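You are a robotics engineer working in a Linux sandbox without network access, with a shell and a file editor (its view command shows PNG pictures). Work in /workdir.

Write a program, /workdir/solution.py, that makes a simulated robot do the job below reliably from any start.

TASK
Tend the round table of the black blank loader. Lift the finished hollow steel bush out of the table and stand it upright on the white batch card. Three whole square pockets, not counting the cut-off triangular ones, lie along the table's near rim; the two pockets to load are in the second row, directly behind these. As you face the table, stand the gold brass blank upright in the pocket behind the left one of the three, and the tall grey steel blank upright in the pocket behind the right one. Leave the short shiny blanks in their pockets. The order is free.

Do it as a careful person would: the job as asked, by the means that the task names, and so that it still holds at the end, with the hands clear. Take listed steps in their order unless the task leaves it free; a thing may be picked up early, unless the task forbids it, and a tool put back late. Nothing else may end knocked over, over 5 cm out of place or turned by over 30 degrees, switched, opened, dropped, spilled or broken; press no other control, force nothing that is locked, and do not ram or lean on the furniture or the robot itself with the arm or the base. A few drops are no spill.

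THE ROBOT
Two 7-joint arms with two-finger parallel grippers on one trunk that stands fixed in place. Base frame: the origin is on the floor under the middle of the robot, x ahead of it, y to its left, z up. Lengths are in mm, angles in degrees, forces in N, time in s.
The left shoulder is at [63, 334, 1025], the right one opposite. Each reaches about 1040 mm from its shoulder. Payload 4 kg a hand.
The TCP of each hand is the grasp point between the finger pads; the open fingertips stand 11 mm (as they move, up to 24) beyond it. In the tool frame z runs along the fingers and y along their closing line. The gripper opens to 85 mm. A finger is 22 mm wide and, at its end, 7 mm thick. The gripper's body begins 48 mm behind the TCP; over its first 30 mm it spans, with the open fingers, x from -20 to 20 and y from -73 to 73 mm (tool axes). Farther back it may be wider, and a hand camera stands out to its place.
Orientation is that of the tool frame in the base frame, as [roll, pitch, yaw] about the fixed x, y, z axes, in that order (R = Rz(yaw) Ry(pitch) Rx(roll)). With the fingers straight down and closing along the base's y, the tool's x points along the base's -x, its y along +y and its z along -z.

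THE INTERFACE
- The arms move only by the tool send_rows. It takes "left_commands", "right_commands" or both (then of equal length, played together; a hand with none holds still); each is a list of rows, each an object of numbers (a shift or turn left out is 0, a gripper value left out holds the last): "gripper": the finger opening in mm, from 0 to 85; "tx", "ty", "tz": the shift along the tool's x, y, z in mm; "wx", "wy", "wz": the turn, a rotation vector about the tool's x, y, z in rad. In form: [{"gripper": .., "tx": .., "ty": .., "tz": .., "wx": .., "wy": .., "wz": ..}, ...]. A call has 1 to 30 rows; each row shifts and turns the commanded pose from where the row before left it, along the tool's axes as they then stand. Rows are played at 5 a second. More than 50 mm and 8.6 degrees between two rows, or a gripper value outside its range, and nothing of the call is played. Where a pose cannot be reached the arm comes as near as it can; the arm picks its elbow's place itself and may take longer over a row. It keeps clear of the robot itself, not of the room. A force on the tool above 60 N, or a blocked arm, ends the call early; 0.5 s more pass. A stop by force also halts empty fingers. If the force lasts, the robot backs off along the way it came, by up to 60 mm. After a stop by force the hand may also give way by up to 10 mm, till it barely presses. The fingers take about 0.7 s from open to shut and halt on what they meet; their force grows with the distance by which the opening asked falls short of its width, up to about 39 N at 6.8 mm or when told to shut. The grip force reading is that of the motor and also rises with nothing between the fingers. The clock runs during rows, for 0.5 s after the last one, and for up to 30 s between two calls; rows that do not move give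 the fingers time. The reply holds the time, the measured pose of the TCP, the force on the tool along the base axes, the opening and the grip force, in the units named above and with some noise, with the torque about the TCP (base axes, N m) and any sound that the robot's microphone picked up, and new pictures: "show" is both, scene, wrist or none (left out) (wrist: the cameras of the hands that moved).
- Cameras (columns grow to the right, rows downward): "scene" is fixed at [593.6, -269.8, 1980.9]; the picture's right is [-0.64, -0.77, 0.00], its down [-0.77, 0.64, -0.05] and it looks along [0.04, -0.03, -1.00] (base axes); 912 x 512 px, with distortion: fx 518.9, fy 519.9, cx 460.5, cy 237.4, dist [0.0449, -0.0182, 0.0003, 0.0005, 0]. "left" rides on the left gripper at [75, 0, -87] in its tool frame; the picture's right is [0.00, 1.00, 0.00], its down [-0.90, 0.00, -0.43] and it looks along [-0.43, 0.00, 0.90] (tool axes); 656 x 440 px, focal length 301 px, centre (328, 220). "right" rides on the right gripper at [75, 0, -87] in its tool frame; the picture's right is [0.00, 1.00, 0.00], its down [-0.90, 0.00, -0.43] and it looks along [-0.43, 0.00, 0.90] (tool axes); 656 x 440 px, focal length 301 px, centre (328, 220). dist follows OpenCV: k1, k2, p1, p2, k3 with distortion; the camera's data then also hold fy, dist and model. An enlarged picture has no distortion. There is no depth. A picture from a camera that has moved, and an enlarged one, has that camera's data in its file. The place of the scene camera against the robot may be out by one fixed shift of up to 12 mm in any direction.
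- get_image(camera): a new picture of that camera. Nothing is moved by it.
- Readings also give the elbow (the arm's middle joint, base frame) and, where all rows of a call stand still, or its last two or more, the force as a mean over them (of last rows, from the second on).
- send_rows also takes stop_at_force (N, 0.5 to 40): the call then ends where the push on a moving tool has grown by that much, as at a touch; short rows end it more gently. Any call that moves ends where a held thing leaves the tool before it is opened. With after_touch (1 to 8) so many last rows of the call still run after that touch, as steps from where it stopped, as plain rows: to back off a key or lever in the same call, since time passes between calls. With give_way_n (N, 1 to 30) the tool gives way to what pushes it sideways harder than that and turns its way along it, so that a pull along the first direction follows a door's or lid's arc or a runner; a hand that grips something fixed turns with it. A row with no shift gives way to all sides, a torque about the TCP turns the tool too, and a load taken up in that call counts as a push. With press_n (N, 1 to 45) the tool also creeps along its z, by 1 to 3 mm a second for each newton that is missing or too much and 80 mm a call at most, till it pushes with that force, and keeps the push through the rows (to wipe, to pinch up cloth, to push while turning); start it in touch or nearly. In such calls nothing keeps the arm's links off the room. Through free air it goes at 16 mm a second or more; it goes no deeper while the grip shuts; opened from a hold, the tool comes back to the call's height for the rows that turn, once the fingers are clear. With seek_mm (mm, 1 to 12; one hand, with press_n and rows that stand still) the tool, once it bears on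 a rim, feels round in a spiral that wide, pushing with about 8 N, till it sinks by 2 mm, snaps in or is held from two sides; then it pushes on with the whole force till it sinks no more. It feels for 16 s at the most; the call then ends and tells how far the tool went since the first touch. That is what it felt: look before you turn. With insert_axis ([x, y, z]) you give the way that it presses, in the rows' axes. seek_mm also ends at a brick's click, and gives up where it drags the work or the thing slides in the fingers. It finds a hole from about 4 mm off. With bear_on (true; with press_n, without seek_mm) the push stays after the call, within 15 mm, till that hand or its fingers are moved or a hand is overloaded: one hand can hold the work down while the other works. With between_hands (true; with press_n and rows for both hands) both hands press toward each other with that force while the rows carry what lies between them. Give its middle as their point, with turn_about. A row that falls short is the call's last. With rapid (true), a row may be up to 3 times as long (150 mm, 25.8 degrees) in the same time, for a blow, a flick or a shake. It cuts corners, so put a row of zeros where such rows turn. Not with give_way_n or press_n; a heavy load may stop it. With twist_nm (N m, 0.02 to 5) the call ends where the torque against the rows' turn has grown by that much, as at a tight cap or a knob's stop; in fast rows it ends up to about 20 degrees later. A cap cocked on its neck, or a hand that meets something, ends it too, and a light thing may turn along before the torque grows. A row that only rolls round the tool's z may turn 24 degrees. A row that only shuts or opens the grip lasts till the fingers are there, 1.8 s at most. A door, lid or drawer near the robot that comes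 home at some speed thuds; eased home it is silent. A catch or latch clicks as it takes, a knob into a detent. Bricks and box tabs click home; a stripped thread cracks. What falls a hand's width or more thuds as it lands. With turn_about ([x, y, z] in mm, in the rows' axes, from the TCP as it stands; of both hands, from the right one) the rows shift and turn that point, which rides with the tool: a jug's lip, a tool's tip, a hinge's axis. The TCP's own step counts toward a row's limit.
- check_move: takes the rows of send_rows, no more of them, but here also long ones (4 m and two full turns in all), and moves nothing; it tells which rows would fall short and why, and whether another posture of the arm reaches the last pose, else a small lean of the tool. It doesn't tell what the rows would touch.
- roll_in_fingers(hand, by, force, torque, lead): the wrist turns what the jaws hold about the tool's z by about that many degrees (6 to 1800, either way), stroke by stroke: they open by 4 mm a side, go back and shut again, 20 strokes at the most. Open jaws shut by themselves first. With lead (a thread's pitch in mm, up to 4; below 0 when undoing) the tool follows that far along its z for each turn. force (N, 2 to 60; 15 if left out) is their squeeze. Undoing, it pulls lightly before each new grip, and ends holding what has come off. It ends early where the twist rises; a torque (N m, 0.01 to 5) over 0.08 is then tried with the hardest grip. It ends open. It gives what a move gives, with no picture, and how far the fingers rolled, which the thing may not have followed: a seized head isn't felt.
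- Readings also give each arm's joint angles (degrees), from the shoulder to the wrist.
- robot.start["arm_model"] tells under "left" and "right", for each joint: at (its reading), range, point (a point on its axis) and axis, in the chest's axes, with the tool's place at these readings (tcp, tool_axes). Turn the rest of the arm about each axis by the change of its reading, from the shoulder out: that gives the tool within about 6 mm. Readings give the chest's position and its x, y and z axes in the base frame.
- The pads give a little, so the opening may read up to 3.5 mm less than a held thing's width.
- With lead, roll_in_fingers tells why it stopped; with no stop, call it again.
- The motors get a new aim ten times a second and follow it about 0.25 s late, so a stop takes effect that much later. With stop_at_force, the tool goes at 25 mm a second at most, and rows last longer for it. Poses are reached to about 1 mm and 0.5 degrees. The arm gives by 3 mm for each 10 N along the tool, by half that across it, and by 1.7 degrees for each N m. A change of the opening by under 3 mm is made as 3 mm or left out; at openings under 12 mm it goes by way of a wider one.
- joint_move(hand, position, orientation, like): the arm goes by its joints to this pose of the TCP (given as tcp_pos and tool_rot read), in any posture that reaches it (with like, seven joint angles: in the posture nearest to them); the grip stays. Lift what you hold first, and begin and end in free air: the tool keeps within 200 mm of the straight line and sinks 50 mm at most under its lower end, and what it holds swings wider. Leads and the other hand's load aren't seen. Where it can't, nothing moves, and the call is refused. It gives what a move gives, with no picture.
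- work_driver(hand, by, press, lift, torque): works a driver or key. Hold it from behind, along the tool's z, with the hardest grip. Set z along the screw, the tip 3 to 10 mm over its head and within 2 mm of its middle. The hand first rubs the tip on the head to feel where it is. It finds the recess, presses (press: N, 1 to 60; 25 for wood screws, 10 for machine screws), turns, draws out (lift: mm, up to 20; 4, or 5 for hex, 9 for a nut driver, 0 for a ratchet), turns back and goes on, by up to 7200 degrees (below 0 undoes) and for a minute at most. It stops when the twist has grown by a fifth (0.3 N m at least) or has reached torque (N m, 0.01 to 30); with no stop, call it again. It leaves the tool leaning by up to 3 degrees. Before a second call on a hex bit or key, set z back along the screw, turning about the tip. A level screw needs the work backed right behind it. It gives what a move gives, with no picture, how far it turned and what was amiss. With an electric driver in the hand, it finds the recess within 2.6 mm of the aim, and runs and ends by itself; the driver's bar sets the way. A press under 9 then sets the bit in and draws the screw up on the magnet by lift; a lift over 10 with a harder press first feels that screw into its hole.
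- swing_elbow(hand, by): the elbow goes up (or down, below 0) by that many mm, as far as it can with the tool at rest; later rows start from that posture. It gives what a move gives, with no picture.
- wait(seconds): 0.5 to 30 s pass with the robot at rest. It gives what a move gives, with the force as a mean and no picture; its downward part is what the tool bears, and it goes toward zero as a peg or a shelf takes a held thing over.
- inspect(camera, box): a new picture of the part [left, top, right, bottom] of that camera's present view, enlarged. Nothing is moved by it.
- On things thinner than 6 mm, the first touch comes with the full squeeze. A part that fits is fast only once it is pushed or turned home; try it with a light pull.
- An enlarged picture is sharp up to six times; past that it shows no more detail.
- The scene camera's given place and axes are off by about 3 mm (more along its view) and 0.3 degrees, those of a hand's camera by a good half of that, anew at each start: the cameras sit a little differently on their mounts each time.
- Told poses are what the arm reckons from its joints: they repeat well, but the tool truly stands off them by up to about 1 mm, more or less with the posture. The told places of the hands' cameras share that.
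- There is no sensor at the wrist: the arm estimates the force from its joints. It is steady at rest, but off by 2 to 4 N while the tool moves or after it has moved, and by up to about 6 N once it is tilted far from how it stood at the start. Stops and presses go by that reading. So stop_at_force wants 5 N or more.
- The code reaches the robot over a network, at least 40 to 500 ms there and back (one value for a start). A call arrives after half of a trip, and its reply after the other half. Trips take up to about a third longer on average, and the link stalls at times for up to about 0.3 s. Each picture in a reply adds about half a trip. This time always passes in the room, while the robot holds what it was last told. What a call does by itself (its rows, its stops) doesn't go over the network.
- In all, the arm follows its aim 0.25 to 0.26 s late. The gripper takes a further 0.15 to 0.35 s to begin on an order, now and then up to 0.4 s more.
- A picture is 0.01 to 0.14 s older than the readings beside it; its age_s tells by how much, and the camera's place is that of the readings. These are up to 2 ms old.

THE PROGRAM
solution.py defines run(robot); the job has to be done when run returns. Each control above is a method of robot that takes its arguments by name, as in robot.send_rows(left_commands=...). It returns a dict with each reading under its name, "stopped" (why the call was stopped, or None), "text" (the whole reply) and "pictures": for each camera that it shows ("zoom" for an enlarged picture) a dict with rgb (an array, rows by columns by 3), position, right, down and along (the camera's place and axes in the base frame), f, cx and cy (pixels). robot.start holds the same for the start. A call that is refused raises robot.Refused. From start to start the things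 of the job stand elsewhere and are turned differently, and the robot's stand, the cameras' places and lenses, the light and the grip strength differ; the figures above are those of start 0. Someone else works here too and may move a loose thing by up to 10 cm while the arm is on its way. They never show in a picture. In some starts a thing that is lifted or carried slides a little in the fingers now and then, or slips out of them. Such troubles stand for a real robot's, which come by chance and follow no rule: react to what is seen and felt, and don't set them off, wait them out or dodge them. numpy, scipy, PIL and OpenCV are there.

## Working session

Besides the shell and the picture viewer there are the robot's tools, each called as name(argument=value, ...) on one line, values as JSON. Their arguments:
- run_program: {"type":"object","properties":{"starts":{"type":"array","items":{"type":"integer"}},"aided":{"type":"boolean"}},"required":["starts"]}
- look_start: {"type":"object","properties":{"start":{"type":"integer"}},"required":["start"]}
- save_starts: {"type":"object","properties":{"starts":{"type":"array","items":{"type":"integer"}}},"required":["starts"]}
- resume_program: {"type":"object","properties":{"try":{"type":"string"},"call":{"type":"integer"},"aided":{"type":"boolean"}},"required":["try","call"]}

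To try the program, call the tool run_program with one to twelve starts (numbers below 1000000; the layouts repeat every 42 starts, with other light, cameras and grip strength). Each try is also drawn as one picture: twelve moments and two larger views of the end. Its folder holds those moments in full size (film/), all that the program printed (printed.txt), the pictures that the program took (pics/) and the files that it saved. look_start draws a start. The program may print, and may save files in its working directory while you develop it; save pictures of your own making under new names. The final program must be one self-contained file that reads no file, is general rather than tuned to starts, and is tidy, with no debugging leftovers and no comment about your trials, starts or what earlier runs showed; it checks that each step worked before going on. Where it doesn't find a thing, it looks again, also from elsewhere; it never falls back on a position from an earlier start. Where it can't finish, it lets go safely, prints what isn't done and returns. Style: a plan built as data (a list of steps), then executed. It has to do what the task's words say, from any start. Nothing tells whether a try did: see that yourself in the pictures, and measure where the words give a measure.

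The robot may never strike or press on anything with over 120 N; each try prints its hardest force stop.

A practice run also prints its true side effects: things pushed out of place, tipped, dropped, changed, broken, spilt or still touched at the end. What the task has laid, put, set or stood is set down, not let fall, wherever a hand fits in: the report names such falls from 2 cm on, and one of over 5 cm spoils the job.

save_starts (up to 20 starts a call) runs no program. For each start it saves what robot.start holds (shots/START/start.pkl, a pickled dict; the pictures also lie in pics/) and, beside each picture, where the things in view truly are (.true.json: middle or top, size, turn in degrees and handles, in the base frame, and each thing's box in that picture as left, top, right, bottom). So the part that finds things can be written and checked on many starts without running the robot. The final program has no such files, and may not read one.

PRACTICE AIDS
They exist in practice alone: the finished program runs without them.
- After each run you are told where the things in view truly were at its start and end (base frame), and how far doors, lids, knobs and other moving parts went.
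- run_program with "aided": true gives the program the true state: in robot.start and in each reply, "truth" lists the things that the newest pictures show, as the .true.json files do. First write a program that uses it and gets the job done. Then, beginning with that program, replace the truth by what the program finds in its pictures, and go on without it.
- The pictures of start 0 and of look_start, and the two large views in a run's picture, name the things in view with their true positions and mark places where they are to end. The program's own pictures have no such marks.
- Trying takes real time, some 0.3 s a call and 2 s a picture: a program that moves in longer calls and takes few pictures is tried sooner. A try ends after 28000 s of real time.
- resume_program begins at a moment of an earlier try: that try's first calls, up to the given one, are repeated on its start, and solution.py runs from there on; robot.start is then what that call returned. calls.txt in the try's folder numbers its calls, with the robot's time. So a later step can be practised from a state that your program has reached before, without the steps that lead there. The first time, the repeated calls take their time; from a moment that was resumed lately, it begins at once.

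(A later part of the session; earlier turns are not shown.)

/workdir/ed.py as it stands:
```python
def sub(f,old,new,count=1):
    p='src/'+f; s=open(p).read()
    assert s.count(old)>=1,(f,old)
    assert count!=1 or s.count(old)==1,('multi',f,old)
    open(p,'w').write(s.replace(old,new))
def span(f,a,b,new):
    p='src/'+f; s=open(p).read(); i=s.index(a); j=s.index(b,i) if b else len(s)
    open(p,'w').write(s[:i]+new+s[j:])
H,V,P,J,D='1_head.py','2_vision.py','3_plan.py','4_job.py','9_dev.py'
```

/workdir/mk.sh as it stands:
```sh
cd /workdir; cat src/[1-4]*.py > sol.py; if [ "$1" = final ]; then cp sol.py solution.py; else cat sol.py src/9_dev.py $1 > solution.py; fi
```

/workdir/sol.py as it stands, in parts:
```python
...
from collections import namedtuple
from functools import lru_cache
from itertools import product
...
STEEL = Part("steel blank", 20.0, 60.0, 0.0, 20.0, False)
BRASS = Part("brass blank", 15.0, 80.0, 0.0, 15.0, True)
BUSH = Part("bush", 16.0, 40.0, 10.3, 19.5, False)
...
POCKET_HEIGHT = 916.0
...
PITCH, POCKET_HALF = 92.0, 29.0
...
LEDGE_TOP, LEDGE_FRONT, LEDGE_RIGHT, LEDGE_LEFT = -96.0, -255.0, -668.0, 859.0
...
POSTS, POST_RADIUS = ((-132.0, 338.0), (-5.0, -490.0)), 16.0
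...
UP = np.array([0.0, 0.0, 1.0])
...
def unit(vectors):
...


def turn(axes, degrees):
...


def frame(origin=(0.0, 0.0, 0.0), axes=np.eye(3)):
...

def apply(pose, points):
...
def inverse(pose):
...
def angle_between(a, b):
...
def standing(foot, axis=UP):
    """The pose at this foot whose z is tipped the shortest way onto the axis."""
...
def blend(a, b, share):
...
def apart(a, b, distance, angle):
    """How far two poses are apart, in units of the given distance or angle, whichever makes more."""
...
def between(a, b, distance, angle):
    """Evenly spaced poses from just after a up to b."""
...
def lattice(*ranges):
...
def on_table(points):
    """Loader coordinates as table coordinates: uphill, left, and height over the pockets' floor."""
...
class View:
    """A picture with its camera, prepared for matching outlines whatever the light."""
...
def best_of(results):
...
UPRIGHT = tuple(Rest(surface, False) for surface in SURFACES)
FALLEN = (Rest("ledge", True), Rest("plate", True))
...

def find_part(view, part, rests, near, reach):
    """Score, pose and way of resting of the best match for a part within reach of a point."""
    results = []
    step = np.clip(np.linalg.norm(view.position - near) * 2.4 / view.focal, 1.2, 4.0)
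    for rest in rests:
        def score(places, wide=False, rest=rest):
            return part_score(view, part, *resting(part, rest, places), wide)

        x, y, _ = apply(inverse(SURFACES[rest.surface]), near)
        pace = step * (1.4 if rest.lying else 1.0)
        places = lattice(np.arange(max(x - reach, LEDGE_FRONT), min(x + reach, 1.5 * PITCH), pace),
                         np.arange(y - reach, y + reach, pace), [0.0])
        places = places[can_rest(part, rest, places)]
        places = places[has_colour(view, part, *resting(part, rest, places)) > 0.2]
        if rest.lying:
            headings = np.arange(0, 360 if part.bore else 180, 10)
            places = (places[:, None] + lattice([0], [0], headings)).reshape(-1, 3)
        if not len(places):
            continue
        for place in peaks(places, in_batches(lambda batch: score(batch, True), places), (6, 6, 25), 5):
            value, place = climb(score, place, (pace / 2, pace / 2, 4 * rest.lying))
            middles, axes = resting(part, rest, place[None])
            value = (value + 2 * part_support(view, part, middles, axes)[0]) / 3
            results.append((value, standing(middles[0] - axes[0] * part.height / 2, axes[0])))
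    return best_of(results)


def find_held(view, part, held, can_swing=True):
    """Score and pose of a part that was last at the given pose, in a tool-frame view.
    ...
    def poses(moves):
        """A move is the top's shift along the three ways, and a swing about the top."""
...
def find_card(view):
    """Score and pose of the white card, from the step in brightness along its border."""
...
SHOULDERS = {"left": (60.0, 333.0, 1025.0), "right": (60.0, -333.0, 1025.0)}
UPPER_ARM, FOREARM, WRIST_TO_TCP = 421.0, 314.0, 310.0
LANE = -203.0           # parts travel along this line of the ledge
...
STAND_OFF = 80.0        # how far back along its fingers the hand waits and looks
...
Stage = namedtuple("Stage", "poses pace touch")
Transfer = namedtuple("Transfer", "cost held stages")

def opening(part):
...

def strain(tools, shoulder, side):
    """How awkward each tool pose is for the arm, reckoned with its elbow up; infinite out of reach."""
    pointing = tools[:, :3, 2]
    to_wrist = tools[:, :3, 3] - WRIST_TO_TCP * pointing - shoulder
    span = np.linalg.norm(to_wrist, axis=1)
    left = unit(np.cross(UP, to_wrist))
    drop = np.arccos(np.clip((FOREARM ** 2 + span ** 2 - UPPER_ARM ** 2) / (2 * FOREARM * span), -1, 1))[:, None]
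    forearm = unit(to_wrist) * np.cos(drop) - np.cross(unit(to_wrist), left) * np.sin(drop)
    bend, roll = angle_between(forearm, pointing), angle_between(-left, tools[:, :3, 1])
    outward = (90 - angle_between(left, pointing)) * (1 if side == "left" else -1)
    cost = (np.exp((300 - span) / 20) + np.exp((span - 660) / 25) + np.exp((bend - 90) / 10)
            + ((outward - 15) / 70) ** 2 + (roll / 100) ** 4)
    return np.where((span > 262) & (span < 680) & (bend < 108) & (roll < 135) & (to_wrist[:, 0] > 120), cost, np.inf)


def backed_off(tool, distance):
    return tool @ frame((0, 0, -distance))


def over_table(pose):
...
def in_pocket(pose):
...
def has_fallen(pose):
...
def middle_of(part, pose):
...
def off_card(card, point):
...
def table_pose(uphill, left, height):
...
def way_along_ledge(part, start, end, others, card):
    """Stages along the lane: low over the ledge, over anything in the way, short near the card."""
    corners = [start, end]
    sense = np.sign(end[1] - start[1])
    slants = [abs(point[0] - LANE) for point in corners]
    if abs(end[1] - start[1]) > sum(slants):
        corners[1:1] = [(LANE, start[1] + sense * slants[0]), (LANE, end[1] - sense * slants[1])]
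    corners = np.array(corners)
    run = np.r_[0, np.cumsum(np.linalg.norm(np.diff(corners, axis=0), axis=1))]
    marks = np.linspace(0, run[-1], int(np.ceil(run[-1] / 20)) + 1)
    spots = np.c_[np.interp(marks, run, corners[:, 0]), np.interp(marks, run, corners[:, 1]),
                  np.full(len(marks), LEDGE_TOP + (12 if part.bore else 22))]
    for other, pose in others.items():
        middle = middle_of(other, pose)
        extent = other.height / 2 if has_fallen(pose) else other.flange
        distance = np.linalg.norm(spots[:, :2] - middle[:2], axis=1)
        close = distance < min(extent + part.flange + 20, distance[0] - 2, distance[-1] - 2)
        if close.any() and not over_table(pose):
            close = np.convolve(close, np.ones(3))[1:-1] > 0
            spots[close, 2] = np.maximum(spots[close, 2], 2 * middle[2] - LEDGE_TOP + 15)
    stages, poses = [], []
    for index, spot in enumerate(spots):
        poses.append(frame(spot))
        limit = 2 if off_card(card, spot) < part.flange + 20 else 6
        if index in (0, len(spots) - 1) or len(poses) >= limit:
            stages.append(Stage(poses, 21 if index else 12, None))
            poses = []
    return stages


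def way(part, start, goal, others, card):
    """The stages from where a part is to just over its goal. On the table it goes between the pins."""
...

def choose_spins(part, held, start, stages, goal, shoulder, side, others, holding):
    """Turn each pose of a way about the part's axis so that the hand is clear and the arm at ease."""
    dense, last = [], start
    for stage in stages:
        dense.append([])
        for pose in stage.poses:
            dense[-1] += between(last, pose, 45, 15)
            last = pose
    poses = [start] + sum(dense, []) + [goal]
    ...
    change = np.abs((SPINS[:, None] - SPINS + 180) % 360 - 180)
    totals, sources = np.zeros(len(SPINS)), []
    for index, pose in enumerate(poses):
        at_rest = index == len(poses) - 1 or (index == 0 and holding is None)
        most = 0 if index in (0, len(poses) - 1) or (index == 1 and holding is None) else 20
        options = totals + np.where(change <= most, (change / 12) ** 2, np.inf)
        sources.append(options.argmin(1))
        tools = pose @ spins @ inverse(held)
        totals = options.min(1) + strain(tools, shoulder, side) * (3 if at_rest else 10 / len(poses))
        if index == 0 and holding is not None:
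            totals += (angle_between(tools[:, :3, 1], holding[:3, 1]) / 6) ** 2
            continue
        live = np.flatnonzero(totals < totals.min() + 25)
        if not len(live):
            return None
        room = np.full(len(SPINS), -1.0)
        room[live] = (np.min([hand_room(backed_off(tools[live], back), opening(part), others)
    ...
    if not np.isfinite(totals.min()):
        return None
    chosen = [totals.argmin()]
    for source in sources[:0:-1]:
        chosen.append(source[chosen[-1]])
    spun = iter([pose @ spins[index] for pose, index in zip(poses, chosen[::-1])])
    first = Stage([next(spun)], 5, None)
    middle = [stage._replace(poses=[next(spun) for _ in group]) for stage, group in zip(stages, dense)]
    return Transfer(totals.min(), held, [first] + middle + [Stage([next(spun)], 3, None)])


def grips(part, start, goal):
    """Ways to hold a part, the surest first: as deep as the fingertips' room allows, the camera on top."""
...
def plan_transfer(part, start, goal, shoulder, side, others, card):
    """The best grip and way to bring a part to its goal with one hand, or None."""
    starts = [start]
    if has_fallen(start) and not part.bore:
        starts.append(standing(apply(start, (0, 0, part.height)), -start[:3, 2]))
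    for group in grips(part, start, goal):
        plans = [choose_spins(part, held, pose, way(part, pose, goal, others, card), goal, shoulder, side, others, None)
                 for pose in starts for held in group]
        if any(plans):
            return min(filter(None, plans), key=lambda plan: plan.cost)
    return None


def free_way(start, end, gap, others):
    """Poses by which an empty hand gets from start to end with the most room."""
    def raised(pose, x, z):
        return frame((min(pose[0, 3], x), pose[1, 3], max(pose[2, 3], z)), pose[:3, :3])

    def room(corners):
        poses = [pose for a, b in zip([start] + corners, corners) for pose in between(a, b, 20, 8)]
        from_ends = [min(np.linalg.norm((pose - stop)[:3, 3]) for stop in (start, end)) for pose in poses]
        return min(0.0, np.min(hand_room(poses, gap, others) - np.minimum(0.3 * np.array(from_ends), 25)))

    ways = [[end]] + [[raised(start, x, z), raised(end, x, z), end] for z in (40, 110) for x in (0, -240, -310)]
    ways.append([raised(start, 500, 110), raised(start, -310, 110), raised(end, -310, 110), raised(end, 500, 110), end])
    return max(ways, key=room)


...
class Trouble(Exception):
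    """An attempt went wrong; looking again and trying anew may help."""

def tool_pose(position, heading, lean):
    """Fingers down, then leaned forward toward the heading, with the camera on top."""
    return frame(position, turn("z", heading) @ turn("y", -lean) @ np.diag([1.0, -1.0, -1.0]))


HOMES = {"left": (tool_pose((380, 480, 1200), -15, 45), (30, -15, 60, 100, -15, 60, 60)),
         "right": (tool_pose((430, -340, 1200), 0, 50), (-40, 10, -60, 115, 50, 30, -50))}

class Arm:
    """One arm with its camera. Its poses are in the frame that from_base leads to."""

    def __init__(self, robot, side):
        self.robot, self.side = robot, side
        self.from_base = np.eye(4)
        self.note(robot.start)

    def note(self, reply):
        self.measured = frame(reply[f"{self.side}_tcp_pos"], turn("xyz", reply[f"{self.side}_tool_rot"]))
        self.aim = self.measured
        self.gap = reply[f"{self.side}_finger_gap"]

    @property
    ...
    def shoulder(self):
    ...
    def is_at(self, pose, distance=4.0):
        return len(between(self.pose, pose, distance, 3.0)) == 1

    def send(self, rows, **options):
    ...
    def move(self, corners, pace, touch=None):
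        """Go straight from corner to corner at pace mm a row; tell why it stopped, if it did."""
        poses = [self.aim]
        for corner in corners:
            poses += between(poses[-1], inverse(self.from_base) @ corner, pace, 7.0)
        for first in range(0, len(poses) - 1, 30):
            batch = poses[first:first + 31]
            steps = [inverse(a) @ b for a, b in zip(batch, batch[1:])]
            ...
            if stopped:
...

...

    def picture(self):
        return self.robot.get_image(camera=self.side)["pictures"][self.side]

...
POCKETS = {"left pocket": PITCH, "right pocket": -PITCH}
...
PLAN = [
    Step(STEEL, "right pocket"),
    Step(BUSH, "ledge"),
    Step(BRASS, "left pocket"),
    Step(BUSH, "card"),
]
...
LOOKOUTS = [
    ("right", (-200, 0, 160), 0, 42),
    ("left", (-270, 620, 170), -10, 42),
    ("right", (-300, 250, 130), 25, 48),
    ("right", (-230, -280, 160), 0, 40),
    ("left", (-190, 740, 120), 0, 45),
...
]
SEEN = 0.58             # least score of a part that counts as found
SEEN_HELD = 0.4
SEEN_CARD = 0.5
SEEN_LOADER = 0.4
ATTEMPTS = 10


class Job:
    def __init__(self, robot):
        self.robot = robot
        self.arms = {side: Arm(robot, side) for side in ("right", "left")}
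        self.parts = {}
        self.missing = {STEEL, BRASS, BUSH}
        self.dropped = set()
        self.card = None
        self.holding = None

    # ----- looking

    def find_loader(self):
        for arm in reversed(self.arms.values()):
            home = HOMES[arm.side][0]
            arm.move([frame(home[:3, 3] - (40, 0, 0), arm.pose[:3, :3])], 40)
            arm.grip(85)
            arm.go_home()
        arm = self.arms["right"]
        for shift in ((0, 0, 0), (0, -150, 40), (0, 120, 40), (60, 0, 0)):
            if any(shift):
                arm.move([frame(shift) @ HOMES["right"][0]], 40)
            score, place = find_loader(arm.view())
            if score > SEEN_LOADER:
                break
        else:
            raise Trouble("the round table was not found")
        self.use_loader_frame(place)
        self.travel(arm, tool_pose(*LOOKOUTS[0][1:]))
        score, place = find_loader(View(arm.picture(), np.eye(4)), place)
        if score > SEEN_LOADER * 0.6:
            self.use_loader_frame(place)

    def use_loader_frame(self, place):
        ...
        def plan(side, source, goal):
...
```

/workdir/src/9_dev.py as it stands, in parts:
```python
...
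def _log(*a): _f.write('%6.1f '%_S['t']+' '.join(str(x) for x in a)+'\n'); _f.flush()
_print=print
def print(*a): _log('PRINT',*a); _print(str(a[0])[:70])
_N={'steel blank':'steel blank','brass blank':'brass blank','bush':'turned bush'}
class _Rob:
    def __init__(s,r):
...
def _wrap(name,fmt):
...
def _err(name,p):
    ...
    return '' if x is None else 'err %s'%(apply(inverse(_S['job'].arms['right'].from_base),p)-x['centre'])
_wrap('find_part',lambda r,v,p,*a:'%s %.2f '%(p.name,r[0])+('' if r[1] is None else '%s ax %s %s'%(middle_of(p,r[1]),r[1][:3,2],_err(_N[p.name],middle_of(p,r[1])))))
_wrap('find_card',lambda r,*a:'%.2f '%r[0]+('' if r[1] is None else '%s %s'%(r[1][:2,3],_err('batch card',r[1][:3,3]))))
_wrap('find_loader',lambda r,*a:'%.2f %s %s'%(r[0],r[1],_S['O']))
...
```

View /workdir/v/a.png

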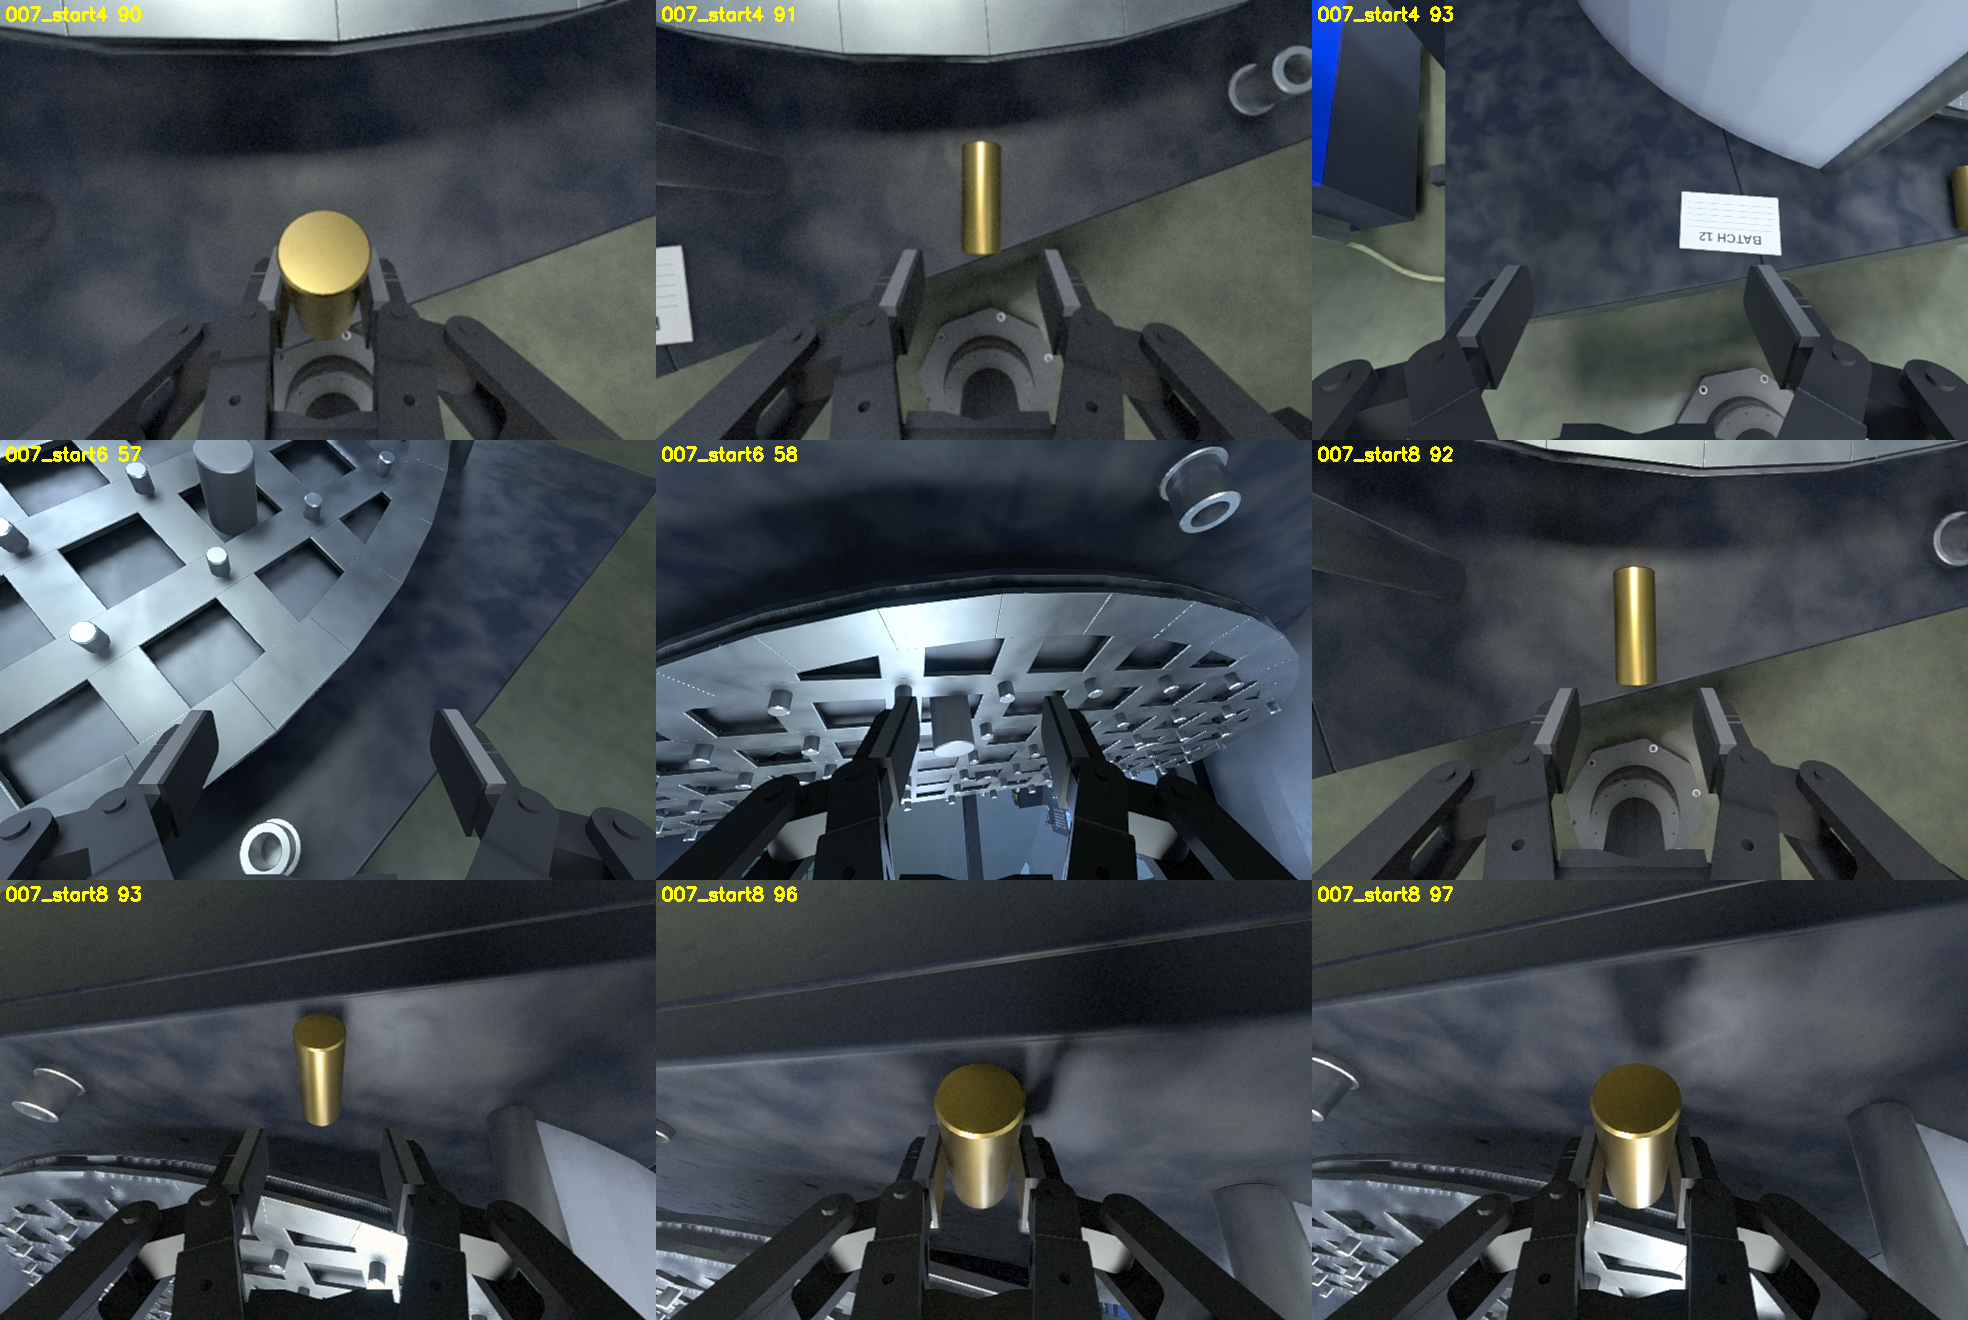

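```bash
cd /workdir && python - <<'E'
from ed import *
# ---- vision
sub(V,'''def find_part(view, part, rests, near, reach):
    """Score, pose and way of resting of the best match for a part within reach of a point."""''','''def find_part(view, part, rests, near, reach):
    """Scores and poses of the best matches for a part within reach of a point."""''')
sub(V,'''axes[0])))
    return best_of(results)
''','''axes[0])))
    return results
''')
# ---- planner
sub(P,'Transfer = namedtuple("Transfer", "cost held stages")','''Transfer = namedtuple("Transfer", "cost held stages reach")
# How an arm reaches out: with its wrist bent "up" from the forearm or "down".
Reach = namedtuple("Reach", "side shoulder wrist")''')
span(P,'def strain(','def backed_off','''def forearms(tools, shoulder):
    """With the elbow at its highest: the wrists, the forearms' directions, and the level normals to their left."""
    wrists = tools[:, :3, 3] - WRIST_TO_TCP * tools[:, :3, 2]
    span, out = np.linalg.norm(wrists - shoulder, axis=1, keepdims=True), unit(wrists - shoulder)
    left = unit(np.cross(UP, out))
    drop = np.arccos(np.clip((FOREARM ** 2 + span ** 2 - UPPER_ARM ** 2) / (2 * FOREARM * span), -1, 1))
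    return wrists, out * np.cos(drop) - np.cross(out, left) * np.sin(drop), left


def strain(tools, reach):
    """How near each tool pose takes the arm to its joints' limits or to a straight wrist; infinite beyond them."""
    def bearing(vectors, zero, quarter):
        return np.degrees(np.arctan2(np.sum(vectors * quarter, 1), np.sum(vectors * zero, 1)))

    wrists, forearm, left = forearms(tools, reach.shoulder)
    span, pointing = np.linalg.norm(wrists - reach.shoulder, axis=1), tools[:, :3, 2]
    hinge = unit(np.cross(forearm, pointing)) * (1 if reach.wrist == "down" else -1)
    bend, twist = angle_between(forearm, pointing), bearing(hinge, left, np.cross(forearm, left))
    roll = (bearing(-tools[:, :3, 1], hinge, np.cross(pointing, hinge)) + twist + 180) % 360 - 180 - twist
    cost = (np.exp((300 - span) / 20) + np.exp((span - 660) / 25) + np.exp((bend - 95) / 8) + np.exp((15 - bend) / 8)
            + (twist / 120) ** 4 + (roll / 130) ** 4 + np.sum(pointing * left, 1) ** 2 / 2)
    possible = ((span > 262) & (span < 680) & (bend < 108) & (np.abs(twist) < 160) & (np.abs(roll) < 162)
                & (wrists[:, 0] > reach.shoulder[0] + 120))
    return np.where(possible, cost, np.inf)


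''')
sub(P,"LEDGE_TOP + (12 if part.bore else 22)","LEDGE_TOP + (9 if part.bore else 13)")
sub(P,"limit = 2 if off_card(card, spot) < part.flange + 20 else 6","limit = 1 if off_card(card, spot) < part.flange + 10 else 5")
sub(P,"def choose_spins(part, held, start, stages, goal, shoulder, side, others, holding):","def choose_spins(part, held, start, stages, goal, reach, others, holding=None):")
sub(P,"strain(tools, shoulder, side) *","strain(tools, reach) *")
sub(P,"[Stage([next(spun)], 3, None)])","[Stage([next(spun)], 3, None)], reach)")
span(P,"    for group in grips(part, start, goal):","def free_way",'''    for rank, group in enumerate(grips(part, start, goal)):
        wrists = ("up", "down") if rank or has_fallen(start) else ("up",)
        plans = [choose_spins(part, held, pose, way(part, pose, goal, others, card), goal,
                              Reach(side, shoulder, wrist), others)
                 for pose, held, wrist in product(starts, group, wrists)]
        if any(plans):
            return min(filter(None, plans), key=lambda plan: plan.cost)
    return None


''')
# ---- arm
span(J,'HOMES = {','class Arm','''# Poses in free air with their joint angles, for each arm with its wrist bent down or up.
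POSTURES = {
    ("left", "down"): (tool_pose((400, 480, 1200), 0, 45), (35, -22, 0, 110, 30, 50, 0)),
    ("left", "up"): (tool_pose((600, 400, 1020), 10, 60), (0, 14, 0, 130, 0, -28, 0)),
    ("right", "down"): (tool_pose((420, -360, 1200), 0, 50), (-10, -26, 0, 117, 0, 39, 0)),
    ("right", "up"): (tool_pose((600, -350, 1020), 0, 60), (0, 14, 0, 130, 0, -28, 0)),
}


''')
sub(J,'''        self.from_base = np.eye(4)
''','''        self.from_base = np.eye(4)
        self.wrist = None
''')
sub(J,'''        self.gap = reply[f"{self.side}_finger_gap"]
''','''        self.gap, self.elbow = reply[f"{self.side}_finger_gap"], reply[f"{self.side}_elbow"]
''')
sub(J,"return len(between(self.pose, pose, distance, 3.0)) == 1","return apart(self.pose, pose, distance, 3.0) < 1")
span(J,"        for first in range(0, len(poses) - 1, 30):","    def picture(self):",'''        size = 30 if touch else 10
        for first in range(0, len(poses) - 1, size):
            batch = poses[first:first + size + 1]
            steps = [inverse(a) @ b for a, b in zip(batch, batch[1:])]
            rows = [dict(zip(("tx", "ty", "tz", "wx", "wy", "wz"),
                             np.r_[step[:3, 3], Rotation.from_matrix(step[:3, :3]).as_rotvec()].tolist()))
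                    for step in steps]
            stopped = self.send(rows, **({"stop_at_force": touch} if touch else {}))
            if stopped:
                return stopped
            if not self.is_at(self.from_base @ batch[-1], 6.0):
                return "the arm fell short"
            # Rows go on from the commanded pose, which the measured one only scatters round.
            self.aim = blend(batch[-1], self.measured, 0.35)
            if not touch:
                self.raise_elbow()
        return None

    def raise_elbow(self):
        """The elbow drifts aside as the tool moves, while the planning counts on its being high."""
        wrists, forearm, _ = forearms(self.measured[None], np.array(SHOULDERS[self.side]))
        sunk = (wrists - FOREARM * forearm)[0, 2] - self.elbow[2]
        if sunk > 30:
            with suppress(self.robot.Refused):
                self.note(self.robot.swing_elbow(hand=self.side, by=float(sunk - 5)))

    def grip(self, gap):
        if gap == 0 or abs(gap - self.gap) > 3:
            aim = self.aim
            self.send([{"gripper": float(gap)}])
            self.aim = aim

    def take_posture(self, wrist):
        pose, joints = POSTURES[self.side, wrist]
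        angles = Rotation.from_matrix(pose[:3, :3]).as_euler("xyz", degrees=True)
        self.note(self.robot.joint_move(hand=self.side, position=pose[:3, 3].tolist(),
                                        orientation=angles.tolist(), like=list(joints)))
        self.wrist = wrist

''')
sub(H,"from functools","from contextlib import suppress\nfrom functools")
span(J,"SEEN = 0.58",None,'''SEEN = 0.58             # least score of a part that counts as found
SEEN_HELD = 0.5
SEEN_CARD, SEEN_CARD_AGAIN = 0.75, 0.5
SEEN_LOADER = 0.4
ATTEMPTS = 12

# A part in a hand: its pose in the tool frame, and how far off the hand's camera sees that pose.
Hold = namedtuple("Hold", "arm part held camera_error")


class Job:
    def __init__(self, robot):
        self.robot = robot
        self.arms = {side: Arm(robot, side) for side in ("right", "left")}
        self.parts = {}                         # where each part was last seen
        self.missing = {STEEL, BRASS, BUSH}     # parts that have to be looked for
        self.card = None
        self.holding = None

    # ----- looking

    def find_loader(self):
        for arm in reversed(self.arms.values()):
            home = POSTURES[arm.side, "down"][0]
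            arm.move([frame(home[:3, 3] - (40, 0, 0), arm.pose[:3, :3])], 40)
            arm.grip(85)
            arm.take_posture("down")
        arm = self.arms["right"]
        for shift in ((0, 0, 0), (0, -150, 40), (0, 120, 40), (60, 0, 0)):
            if any(shift):
                arm.move([frame(shift) @ POSTURES["right", "down"][0]], 40)
            score, place = find_loader(arm.view())
            if score > SEEN_LOADER:
                break
        else:
            raise NotFound("the round table was not found")
        self.use_loader_frame(place)
        self.travel(arm, tool_pose(*LOOKOUTS[0][1:]))
        score, place = find_loader(View(arm.picture(), np.eye(4)), place)
        if score > SEEN_LOADER * 0.6:
            self.use_loader_frame(place)

    def use_loader_frame(self, place):
        for arm in self.arms.values():
            arm.from_base = inverse(frame((place[0], place[1], POCKET_HEIGHT), turn("z", place[2])))

    def survey(self):
        """Look from one place after another until the card and the missing parts are found."""
        earlier = []
        for side, *lookout in LOOKOUTS:
            if self.card is not None and not self.missing:
                return
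            arm = self.take_turn(side, "down")
            self.travel(arm, tool_pose(*lookout))
            arm.grip(85)
            view = arm.view()
            self.note_card(view)
            ahead = view.position + view.axes[:, 2] * (view.position[2] + 50) / -view.axes[2, 2]
            for part in sorted(self.missing):
                if self.note_part(part, find_part(view, part, UPRIGHT, ahead, 330)) or part not in self.parts:
                    continue
                # The grid is full of outlines like a lying part's, so that takes a second view to confirm it.
                for score, pose in find_part(view, part, FALLEN, ahead, 330) if earlier else ():
                    if score >= SEEN and part in self.missing:
                        self.note_part(part, [match for other in earlier
                                              for match in find_part(other, part, FALLEN, middle_of(part, pose), 5)
                                              if abs(match[1][:3, 2] @ pose[:3, 2]) > 0.98])
            earlier.append(view)

    def note_part(self, part, matches):
        score, pose = best_of(matches)
        if score >= SEEN:
            self.parts[part] = pose
            self.missing.discard(part)
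        return score >= SEEN

    def note_card(self, view):
        """Near its last place the card counts even when the hand hides some of it."""
        score, pose = find_card(view)
        if score >= SEEN_CARD or (score >= SEEN_CARD_AGAIN and self.card is not None
                                  and np.linalg.norm((pose - self.card)[:3, 3]) < 115):
            self.card = pose

    def look_again(self, view, part):
        """Update where a part is, and with it any other that shows up away from its last place."""
        for other, pose in self.others(part).items():
            if not has_fallen(pose) and not over_table(pose):
                matches = find_part(view, other, UPRIGHT[:1], pose[:3, 3], 115)
                self.note_part(other, [match for match in matches if match[0] > SEEN + 0.1])
        rests = FALLEN if has_fallen(self.parts[part]) else UPRIGHT
        near = middle_of(part, self.parts[part])
        if not (self.note_part(part, find_part(view, part, rests, near, 15))
                or self.note_part(part, find_part(view, part, UPRIGHT, near, 130))):
            self.missing.add(part)
            raise Trouble(f"the {part.name} is not where it was")

    def others(self, part):
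        return {other: pose for other, pose in self.parts.items() if other != part}

    # ----- moving with an empty hand

    def travel(self, arm, pose):
        for _ in range(3):
            if arm.is_at(pose) or not arm.move(free_way(arm.pose, pose, arm.gap, self.parts), 30):
                return
        arm.wrist = None
        raise Trouble(f"the {arm.side} arm did not get where it was sent")

    def park(self, arm):
        home = arm.from_base @ POSTURES[arm.side, "down"][0]
        if arm.wrist == "down" and arm.is_at(home):
            return
        for axes in (home[:3, :3], None, home[:3, :3], None):
            goal = frame(home[:3, 3], arm.pose[:3, :3] if axes is None else axes)
            arm.move(free_way(arm.pose, goal, arm.gap, self.parts), 30)
            if np.linalg.norm((arm.pose - home)[:3, 3]) < 120:
                arm.take_posture("down")
                return
        raise Trouble(f"the {arm.side} arm did not get home")

    def take_turn(self, side, wrist):
        """Only one arm works at a time; the other waits at home. The wrist changes its bend in free air."""
        for arm in sorted(self.arms.values(), key=lambda arm: arm.side == side):
            if arm.side != side or arm.wrist != wrist:
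                self.park(arm)
        if self.arms[side].wrist != wrist:
            self.arms[side].take_posture(wrist)
        return self.arms[side]

    # ----- where parts go

    def free_spots(self, part, near):
        """Places on the lane that are clear of the card and of other parts, the nearest first."""
        spots = [np.array([LANE, y, LEDGE_TOP]) for y in np.arange(-300.0, LEDGE_LEFT - 70, 25)]
        spots = [spot for spot in spots if off_card(self.card, spot) > part.flange + 12
                 and abs(spot[1] - POSTS[0][1]) > 70
                 and all(np.linalg.norm(spot - middle_of(*other)) > 95 for other in self.others(part).items())]
        return [frame(spot) for spot in sorted(spots, key=lambda spot: abs(spot[1] - near))]

    def goals(self, step):
        if step.place in POCKETS:
            return [table_pose(0, POCKETS[step.place], 0)]
        if step.place == "card":
            return [frame(self.card[:3, 3] - (shift, 0, 0)) for shift in (0, 10)]
        return self.free_spots(step.part, -PITCH / 2)[:3]

    def holds(self, step):
        pose = self.parts.get(step.part)
        if pose is None or step.part in self.missing or has_fallen(pose):
            return False
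        if step.place in POCKETS:
            return in_pocket(pose) and np.abs(on_table(pose[:3, 3])[:2] - (0, POCKETS[step.place])).max() < POCKET_HALF
        if step.place == "card":
            return self.card is not None and off_card(self.card, pose[:3, 3]) < -step.part.flange
        return not over_table(pose) and pose[1, 3] < 0

    def choose(self, step):
        """The transfer for a step; failing that, one that brings the part to a better place."""
        part, start = step.part, self.parts[step.part]
        goals = [] if has_fallen(start) else self.goals(step)
        goals += self.free_spots(part, start[1, 3] - (0 if has_fallen(start) else 100))[:12:2]
        for goal, arm in product(goals, self.arms.values()):
            transfer = plan_transfer(part, start, goal, arm.shoulder, arm.side, self.others(part), self.card)
            if transfer:
                return transfer
        self.missing.add(part)
        raise Trouble(f"no hand has a clear way with the {part.name}")

    # ----- handling

    def approach(self, step):
        """Bring open fingers round the part. It is looked at all the way, since it may be moved."""
        part = step.part
        for _ in range(6):
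            transfer = self.choose(step)
            arm = self.take_turn(transfer.reach.side, transfer.reach.wrist)
            planned = middle_of(part, self.parts[part])
            grasp = transfer.stages[0].poses[0] @ inverse(transfer.held)
            stand_off = backed_off(grasp, STAND_OFF)
            self.travel(arm, stand_off)
            arm.grip(opening(part))
            for back, pace, touch in ((42, 13, None), (0, 5, 12), (None, None, None)):
                try:
                    self.look_again(arm.view(), part)
                    shift = middle_of(part, self.parts[part]) - planned
                    if np.linalg.norm(shift) > 7:
                        break
                    if back is None:
                        return arm, transfer
                    stopped = arm.move([frame(shift) @ backed_off(grasp, back)], pace, touch)
                    if stopped:
                        raise Trouble(f"on the way to the {part.name}: {stopped}")
                except Trouble:
                    arm.move([stand_off], 13)
                    raise
            arm.move([stand_off], 13)
        raise Trouble(f"the {part.name} does not stay in place")

    def close_on(self, arm, part, transfer):
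        arm.grip(0)
        score, seen = find_held(View(arm.picture(), inverse(arm.measured)), part, transfer.held, can_swing=False)
        if abs(arm.gap - 2 * part.radius) > 4 or score < SEEN_HELD:
            self.release(arm, part)
            raise Trouble(f"the fingers did not close on the {part.name}")
        # The fingers centre the part and it still rests, so an offset seen aside or along it is the camera's own.
        held = transfer.held @ frame((inverse(transfer.held) @ seen)[:3, 3] * ((0, 0, 1) if has_fallen(self.parts[part])
                                                                               else (1, 0, 0)))
        self.holding = Hold(arm, part, held, seen @ inverse(held))

    def check_hold(self, picture):
        """Update how the part sits in the fingers; tell whether it has shifted."""
        arm, part, held, camera_error = self.holding
        if arm.gap < 2 * part.radius - 6:
            self.lose()
        score, seen = find_held(View(picture, inverse(arm.measured)), part, camera_error @ held)
        now = inverse(camera_error) @ seen
        if score < SEEN_HELD or apart(held, now, 3.0, 3.0) < 1:
            return False
        self.holding = self.holding._replace(held=now)
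        return True

    def lose(self):
        arm, part = self.holding[:2]
        self.holding = None
        self.missing.add(part)
        arm.grip(opening(part))
        arm.move([frame((0, 0, 70)) @ arm.pose], 15)
        raise Trouble(f"the {part.name} slipped out of the fingers")

    def carry(self, step, transfer):
        """Follow the stages; plan anew when the part shifts in the fingers or the card is moved."""
        arm, part = self.holding[:2]
        _, *stages, last = transfer.stages
        goal, to_card = last.poses[0], step.place == "card" and off_card(self.card, last.poses[0][:3, 3]) < 0
        for _ in range(80):
            if not stages:
                return goal
            stage = stages.pop(0)
            stopped = arm.move([pose @ inverse(self.holding.held) for pose in stage.poses], stage.pace, stage.touch)
            picture = arm.picture()
            shifted = self.check_hold(picture)
            here = arm.pose @ self.holding.held
            goals = [goal] if stopped or shifted else []
            if to_card and np.linalg.norm((here - goal)[:2, 3]) < 150:
                box = lattice(*[(-part.flange, part.flange)] * 2, (0, part.height))
                self.note_card(arm.view(picture, [apply(here, box)]))
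                if off_card(self.card, goal[:3, 3]) > -part.flange - 5:
                    goals = self.goals(step)
            if not goals:
                continue
            spots = self.free_spots(part, here[1, 3])[:4]
            unsure = apart(transfer.held, self.holding.held, 10, 6) > 1 and not over_table(here)
            replanned = self.replan(spots + goals if unsure and over_table(goal) else goals + spots, transfer.reach)
            _, *stages, last = replanned.stages
            goal = last.poses[0]
            to_card = to_card and off_card(self.card, goal[:3, 3]) < 0
        raise Trouble(f"the {part.name} did not get to its place")

    def replan(self, goals, reach):
        arm, part, held, _ = self.holding
        here, others = arm.pose @ held, self.others(part)
        start = standing(here[:3, 3], here[:3, 2])
        for goal in goals:
            goal = standing(goal[:3, 3], goal[:3, 2])
            stages = way(part, start, goal, others, self.card)
            transfer = choose_spins(part, held, start, stages, goal, reach, others, arm.pose)
            if transfer:
                return transfer
        raise Trouble(f"there is no clear way on with the {part.name}")

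    def set_down(self, goal):
        """Lower the part until it bears on its place."""
        arm, part = self.holding[:2]
        depth = 7.0
        for _ in range(8):
            touched = arm.move([goal @ frame((0, 0, -depth)) @ inverse(self.holding.held)], 3, 7)
            self.check_hold(arm.picture())
            offset = inverse(goal) @ arm.pose @ self.holding.held
            if angle_between(offset[:3, 2], UP) > 5 or np.linalg.norm(offset[:2, 3]) > 6:
                arm.move([goal @ frame((0, 0, max(offset[2, 3], 0) + 6)) @ inverse(self.holding.held)], 3)
            elif touched and offset[2, 3] < 6:
                return
            elif not touched:
                depth += 3
        raise Trouble(f"the {part.name} did not come to rest")

    def release(self, arm, part):
        arm.grip(opening(part))
        self.holding = None
        arm.move([backed_off(arm.pose, STAND_OFF)], 12)

    def let_go(self):
        """Put down whatever is held, as gently as may be."""
        if self.holding is None:
            return
        arm, part, held, _ = self.holding
        for _ in range(2):
            arm.move([frame((0, 0, LEDGE_TOP - arm.pose[2, 3])) @ arm.pose], 4, 8)
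        self.parts[part] = arm.pose @ held
        self.missing.add(part)
        self.release(arm, part)

    def attempt(self, step):
        if step.part in self.missing or self.card is None:
            self.survey()
        if step.part in self.missing or self.card is None:
            raise NotFound(f"the {step.part.name if self.card is not None else 'card'} was not found")
        if self.holds(step):
            return
        arm, transfer = self.approach(step)
        self.close_on(arm, step.part, transfer)
        goal = self.carry(step, transfer)
        self.set_down(goal)
        self.release(arm, step.part)
        self.parts[step.part] = goal
        view = arm.view()
        self.note_card(view)
        self.look_again(view, step.part)

    def do(self, step):
        for _ in range(ATTEMPTS):
            try:
                self.attempt(step)
            except (Trouble, self.robot.Refused) as trouble:
                print(f"{step.part.name} to the {step.place}: {trouble}")
                self.let_go()
                if isinstance(trouble, NotFound):
                    return
            if self.holds(step):
                return


def run(robot):
    job = Job(robot)
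    job.find_loader()
    for step in PLAN:
        job.do(step)
    for arm in job.arms.values():
        job.park(arm)
    for step in PLAN:
        if step.place != "ledge" and not job.holds(step):
            print(f"Not done: the {step.part.name} is not in the {step.place}.")
''')
sub(J,'''def tool_pose(''','''class NotFound(Trouble):
    """A thing was not seen from any of the places to look from."""


def tool_pose(''')
span(D,"_wrap('find_part'","_wrap('find_card'","""def _fp(r,v,p,rests,near,reach):
    r=best_of(r)
    return '%s%s r%d %.2f '%(p.name,' LY' if rests[0].lying else '',reach,r[0])+('' if r[1] is None else '%s ax %s %s'%(middle_of(p,r[1]),r[1][:3,2],_err(_N[p.name],middle_of(p,r[1]))))
_wrap('find_part',_fp)
""")
sub(D,"def print(*a): _log('PRINT',*a); _print(str(a[0])[:70])","""def print(*a):
    _log('PRINT',*a)
    if 'Not done' in a[0]: _print(a[0][:70])""")
E
sh mk.sh; python - <<'E'
from sol import *
from u import start
import time
np.set_printoptions(suppress=True,precision=0,linewidth=200)
def az(p): return np.degrees(np.arctan2(p[1,0],p[0,0]))
def show(p,s,g,O,side,oth,card):
    r=plan_transfer(p,s,g,np.array(SHOULDERS[side])-O,side,oth,card)
    return '%s None'%p.name[:2] if not r else '%s %.0f %s L%.0f az %.0f..%.0f'%(p.name[:2],r.cost,r.reach.wrist,angle_between(r.held[:3,2],-UP),az(r.stages[0].poses[0]),az(r.stages[-1].poses[0]))
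for s in range(30):
    st,t=start(s); O=np.array(t['first loading pocket']['top'])-[0,92,0]
    if not all(k in t for k in('steel blank','brass blank','batch card')): print(s,'hidden'); continue
    F=lambda n:frame([*(np.array(t[n]['centre'])-O)[:2],-96]); card=frame(F('batch card')[:3,3]+[0,0,2],turn('z',t['batch card']['yaw']))
    st={STEEL:table_pose(0,-92,0)}; park=frame((-203,-50,-96))
    print(s,O[:2],'|',show(STEEL,F('steel blank'),table_pose(0,-92,0),O,'right',{BRASS:F('brass blank'),BUSH:table_pose(-13,95,0)},card),'|',
      show(BUSH,table_pose(-13,95,0),park,O,'right',st,card),'|',F('brass blank')[:2,3],show(BRASS,F('brass blank'),table_pose(0,92,0),O,'right',{BUSH:park,**st},card),'|',show(BUSH,park,frame(card[:3,3]),O,'right',st,card))
E
```

```text
0 [ 757. -360.] | st 11 up L56 az 45..5 | bu 13 up L56 az 36..35 | [-184.  592.] br 8 up L63 az 50..36 | bu 11 up L56 az 35..30
1 [ 757. -360.] | st 12 up L56 az 40..5 | bu 13 up L56 az 36..35 | [-186.  682.] br 9 up L63 az 45..36 | bu 11 up L56 az 35..35
2 [ 757. -360.] | st 11 up L56 az 45..5 | bu 13 up L56 az 36..35 | [-189.  627.] br 8 up L63 az 50..36 | bu 11 up L56 az 35..35
3 [ 807. -360.] | st 8 up L56 az 25..5 | bu 9 up L56 az 36..25 | [-165.  688.] br 7 up L63 az 35..36 | bu 7 up L56 az 25..30
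4 [ 757. -360.] | st 12 up L63 az 45..0 | bu 13 up L56 az 36..35 | [-177.  766.] br 11 up L63 az 40..36 | bu 10 up L56 az 35..45
5 [ 757. -310.] | st 12 up L56 az 25..-36 | bu 13 up L56 az 0..-40 | [-218.  665.] br 8 up L63 az 45..36 | bu 11 up L56 az 40..30
6 [ 757. -410.] | st 12 up L63 az 50..0 | bu 13 up L56 az 36..25 | [-202.  766.] br 9 up L63 az 45..36 | bu 11 up L56 az 25..35
7 [ 757. -360.] | st 12 up L63 az 45..0 | bu 13 up L56 az 36..35 | [-156.  727.] br 10 up L63 az 40..36 | bu 10 up L56 az 35..45
8 [ 757. -360.] | st 12 up L63 az 50..0 | bu 13 up L56 az 36..35 | [-196.  689.] br 9 up L63 az 45..36 | bu 10 up L56 az 35..45
9 [ 757. -410.] | st 11 up L56 az 45..0 | bu 13 up L56 az 36..25 | [-204.  811.] br 11 up L63 az 45..36 | bu 10 up L56 az 25..45
10 [ 757. -410.] | st 11 up L56 az 45..0 | bu 13 up L56 az 36..25 | [-199.  640.] br 9 up L63 az 50..36 | bu 11 up L56 az 25..40
11 [ 807. -310.] | st 10 up L63 az 35..0 | bu 9 up L56 az 36..30 | [-187.  740.] br 16 up L63 az 40..36 | bu 7 up L63 az 35..40
12 [ 757. -360.] | st 12 up L63 az 45..0 | bu 13 up L56 az 36..35 | [-189.  790.] br 13 up L63 az 45..36 | bu 10 up L56 az 35..45
13 [ 757. -360.] | st 12 up L56 az 45..5 | bu 13 up L56 az 36..35 | [-201.  619.] br 8 up L63 az 50..36 | bu 12 up L56 az -45..5
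14 [ 807. -360.] | st 9 up L63 az 35..0 | bu 9 up L56 az 36..25 | [-206.  736.] br 8 up L63 az 40..36 | bu 7 up L56 az 25..35
15 [ 757. -410.] | st 11 up L56 az 45..0 | bu 13 up L56 az 36..25 | [-187.  706.] br 9 up L63 az 50..36 | bu 11 up L56 az 25..35
16 [ 807. -310.] | st 13 up L63 az 35..0 | bu 9 up L56 az 36..30 | [-169.  744.] br 27 up L63 az 50..36 | bu 7 up L63 az 35..40
17 [ 807. -310.] | st 10 up L63 az 35..0 | bu 9 up L56 az 36..30 | [-173.  714.] br 13 up L63 az 40..36 | bu 7 up L63 az 35..40
18 [ 757. -260.] | st 12 up L63 az 35..-36 | bu 12 up L56 az 0..-35 | [-175.  728.] br 23 up L63 az 65..36 | bu 11 up L63 az 45..50
19 [ 807. -360.] | st 8 up L56 az 30..5 | bu 9 up L56 az 36..25 | [-203.  644.] br 6 up L63 az 40..36 | bu 8 up L56 az 25..10
20 [ 757. -360.] | st 12 up L56 az 45..5 | bu 13 up L56 az 36..35 | [-161.  638.] br 9 up L63 az 50..36 | bu 11 up L56 az 35..30
21 [ 807. -360.] | st 8 up L56 az 30..5 | bu 9 up L56 az 36..25 | [-205.  697.] br 7 up L63 az 40..36 | bu 7 up L56 az 25..35
22 [ 757. -360.] | st 12 up L63 az 50..0 | bu 13 up L56 az 36..35 | [-169.  654.] br 9 up L63 az 50..36 | bu 11 up L56 az 35..30
23 [ 757. -410.] | st 11 up L56 az 45..0 | bu 13 up L56 az 36..25 | [-169.  682.] br 9 up L63 az 50..36 | bu 11 up L56 az 25..40
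24 [ 757. -360.] | st 13 up L56 az 65..5 | bu 13 up L56 az 36..35 | [-202.  664.] br 9 up L63 az 50..36 | bu 10 up L56 az 35..45
25 [ 807. -360.] | st 8 up L56 az 30..5 | bu 9 up L56 az 36..25 | [-207.  626.] br 6 up L63 az 40..36 | bu 7 up L56 az 25..35
26 [ 757. -360.] | st 11 up L56 az 45..5 | bu 13 up L56 az 36..35 | [-199.  686.] br 9 up L63 az 50..36 | bu 11 up L56 az 35..35
27 [ 807. -360.] | st 10 up L63 az 60..0 | bu 9 up L56 az 36..25 | [-193.  668.] br 6 up L63 az 40..36 | bu 7 up L63 az 30..40
28 [ 757. -310.] | st 14 up L63 az 60..-36 | bu 13 up L56 az 0..-40 | [-199.  671.] br 9 up L63 az 45..36 | bu 10 up L56 az 40..45
29 [ 757. -410.] | st 12 up L56 az 50..0 | bu 13 up L56 az 36..25 | [-175.  640.] br 9 up L63 az 50..36 | bu 11 up L56 az 25..35
```

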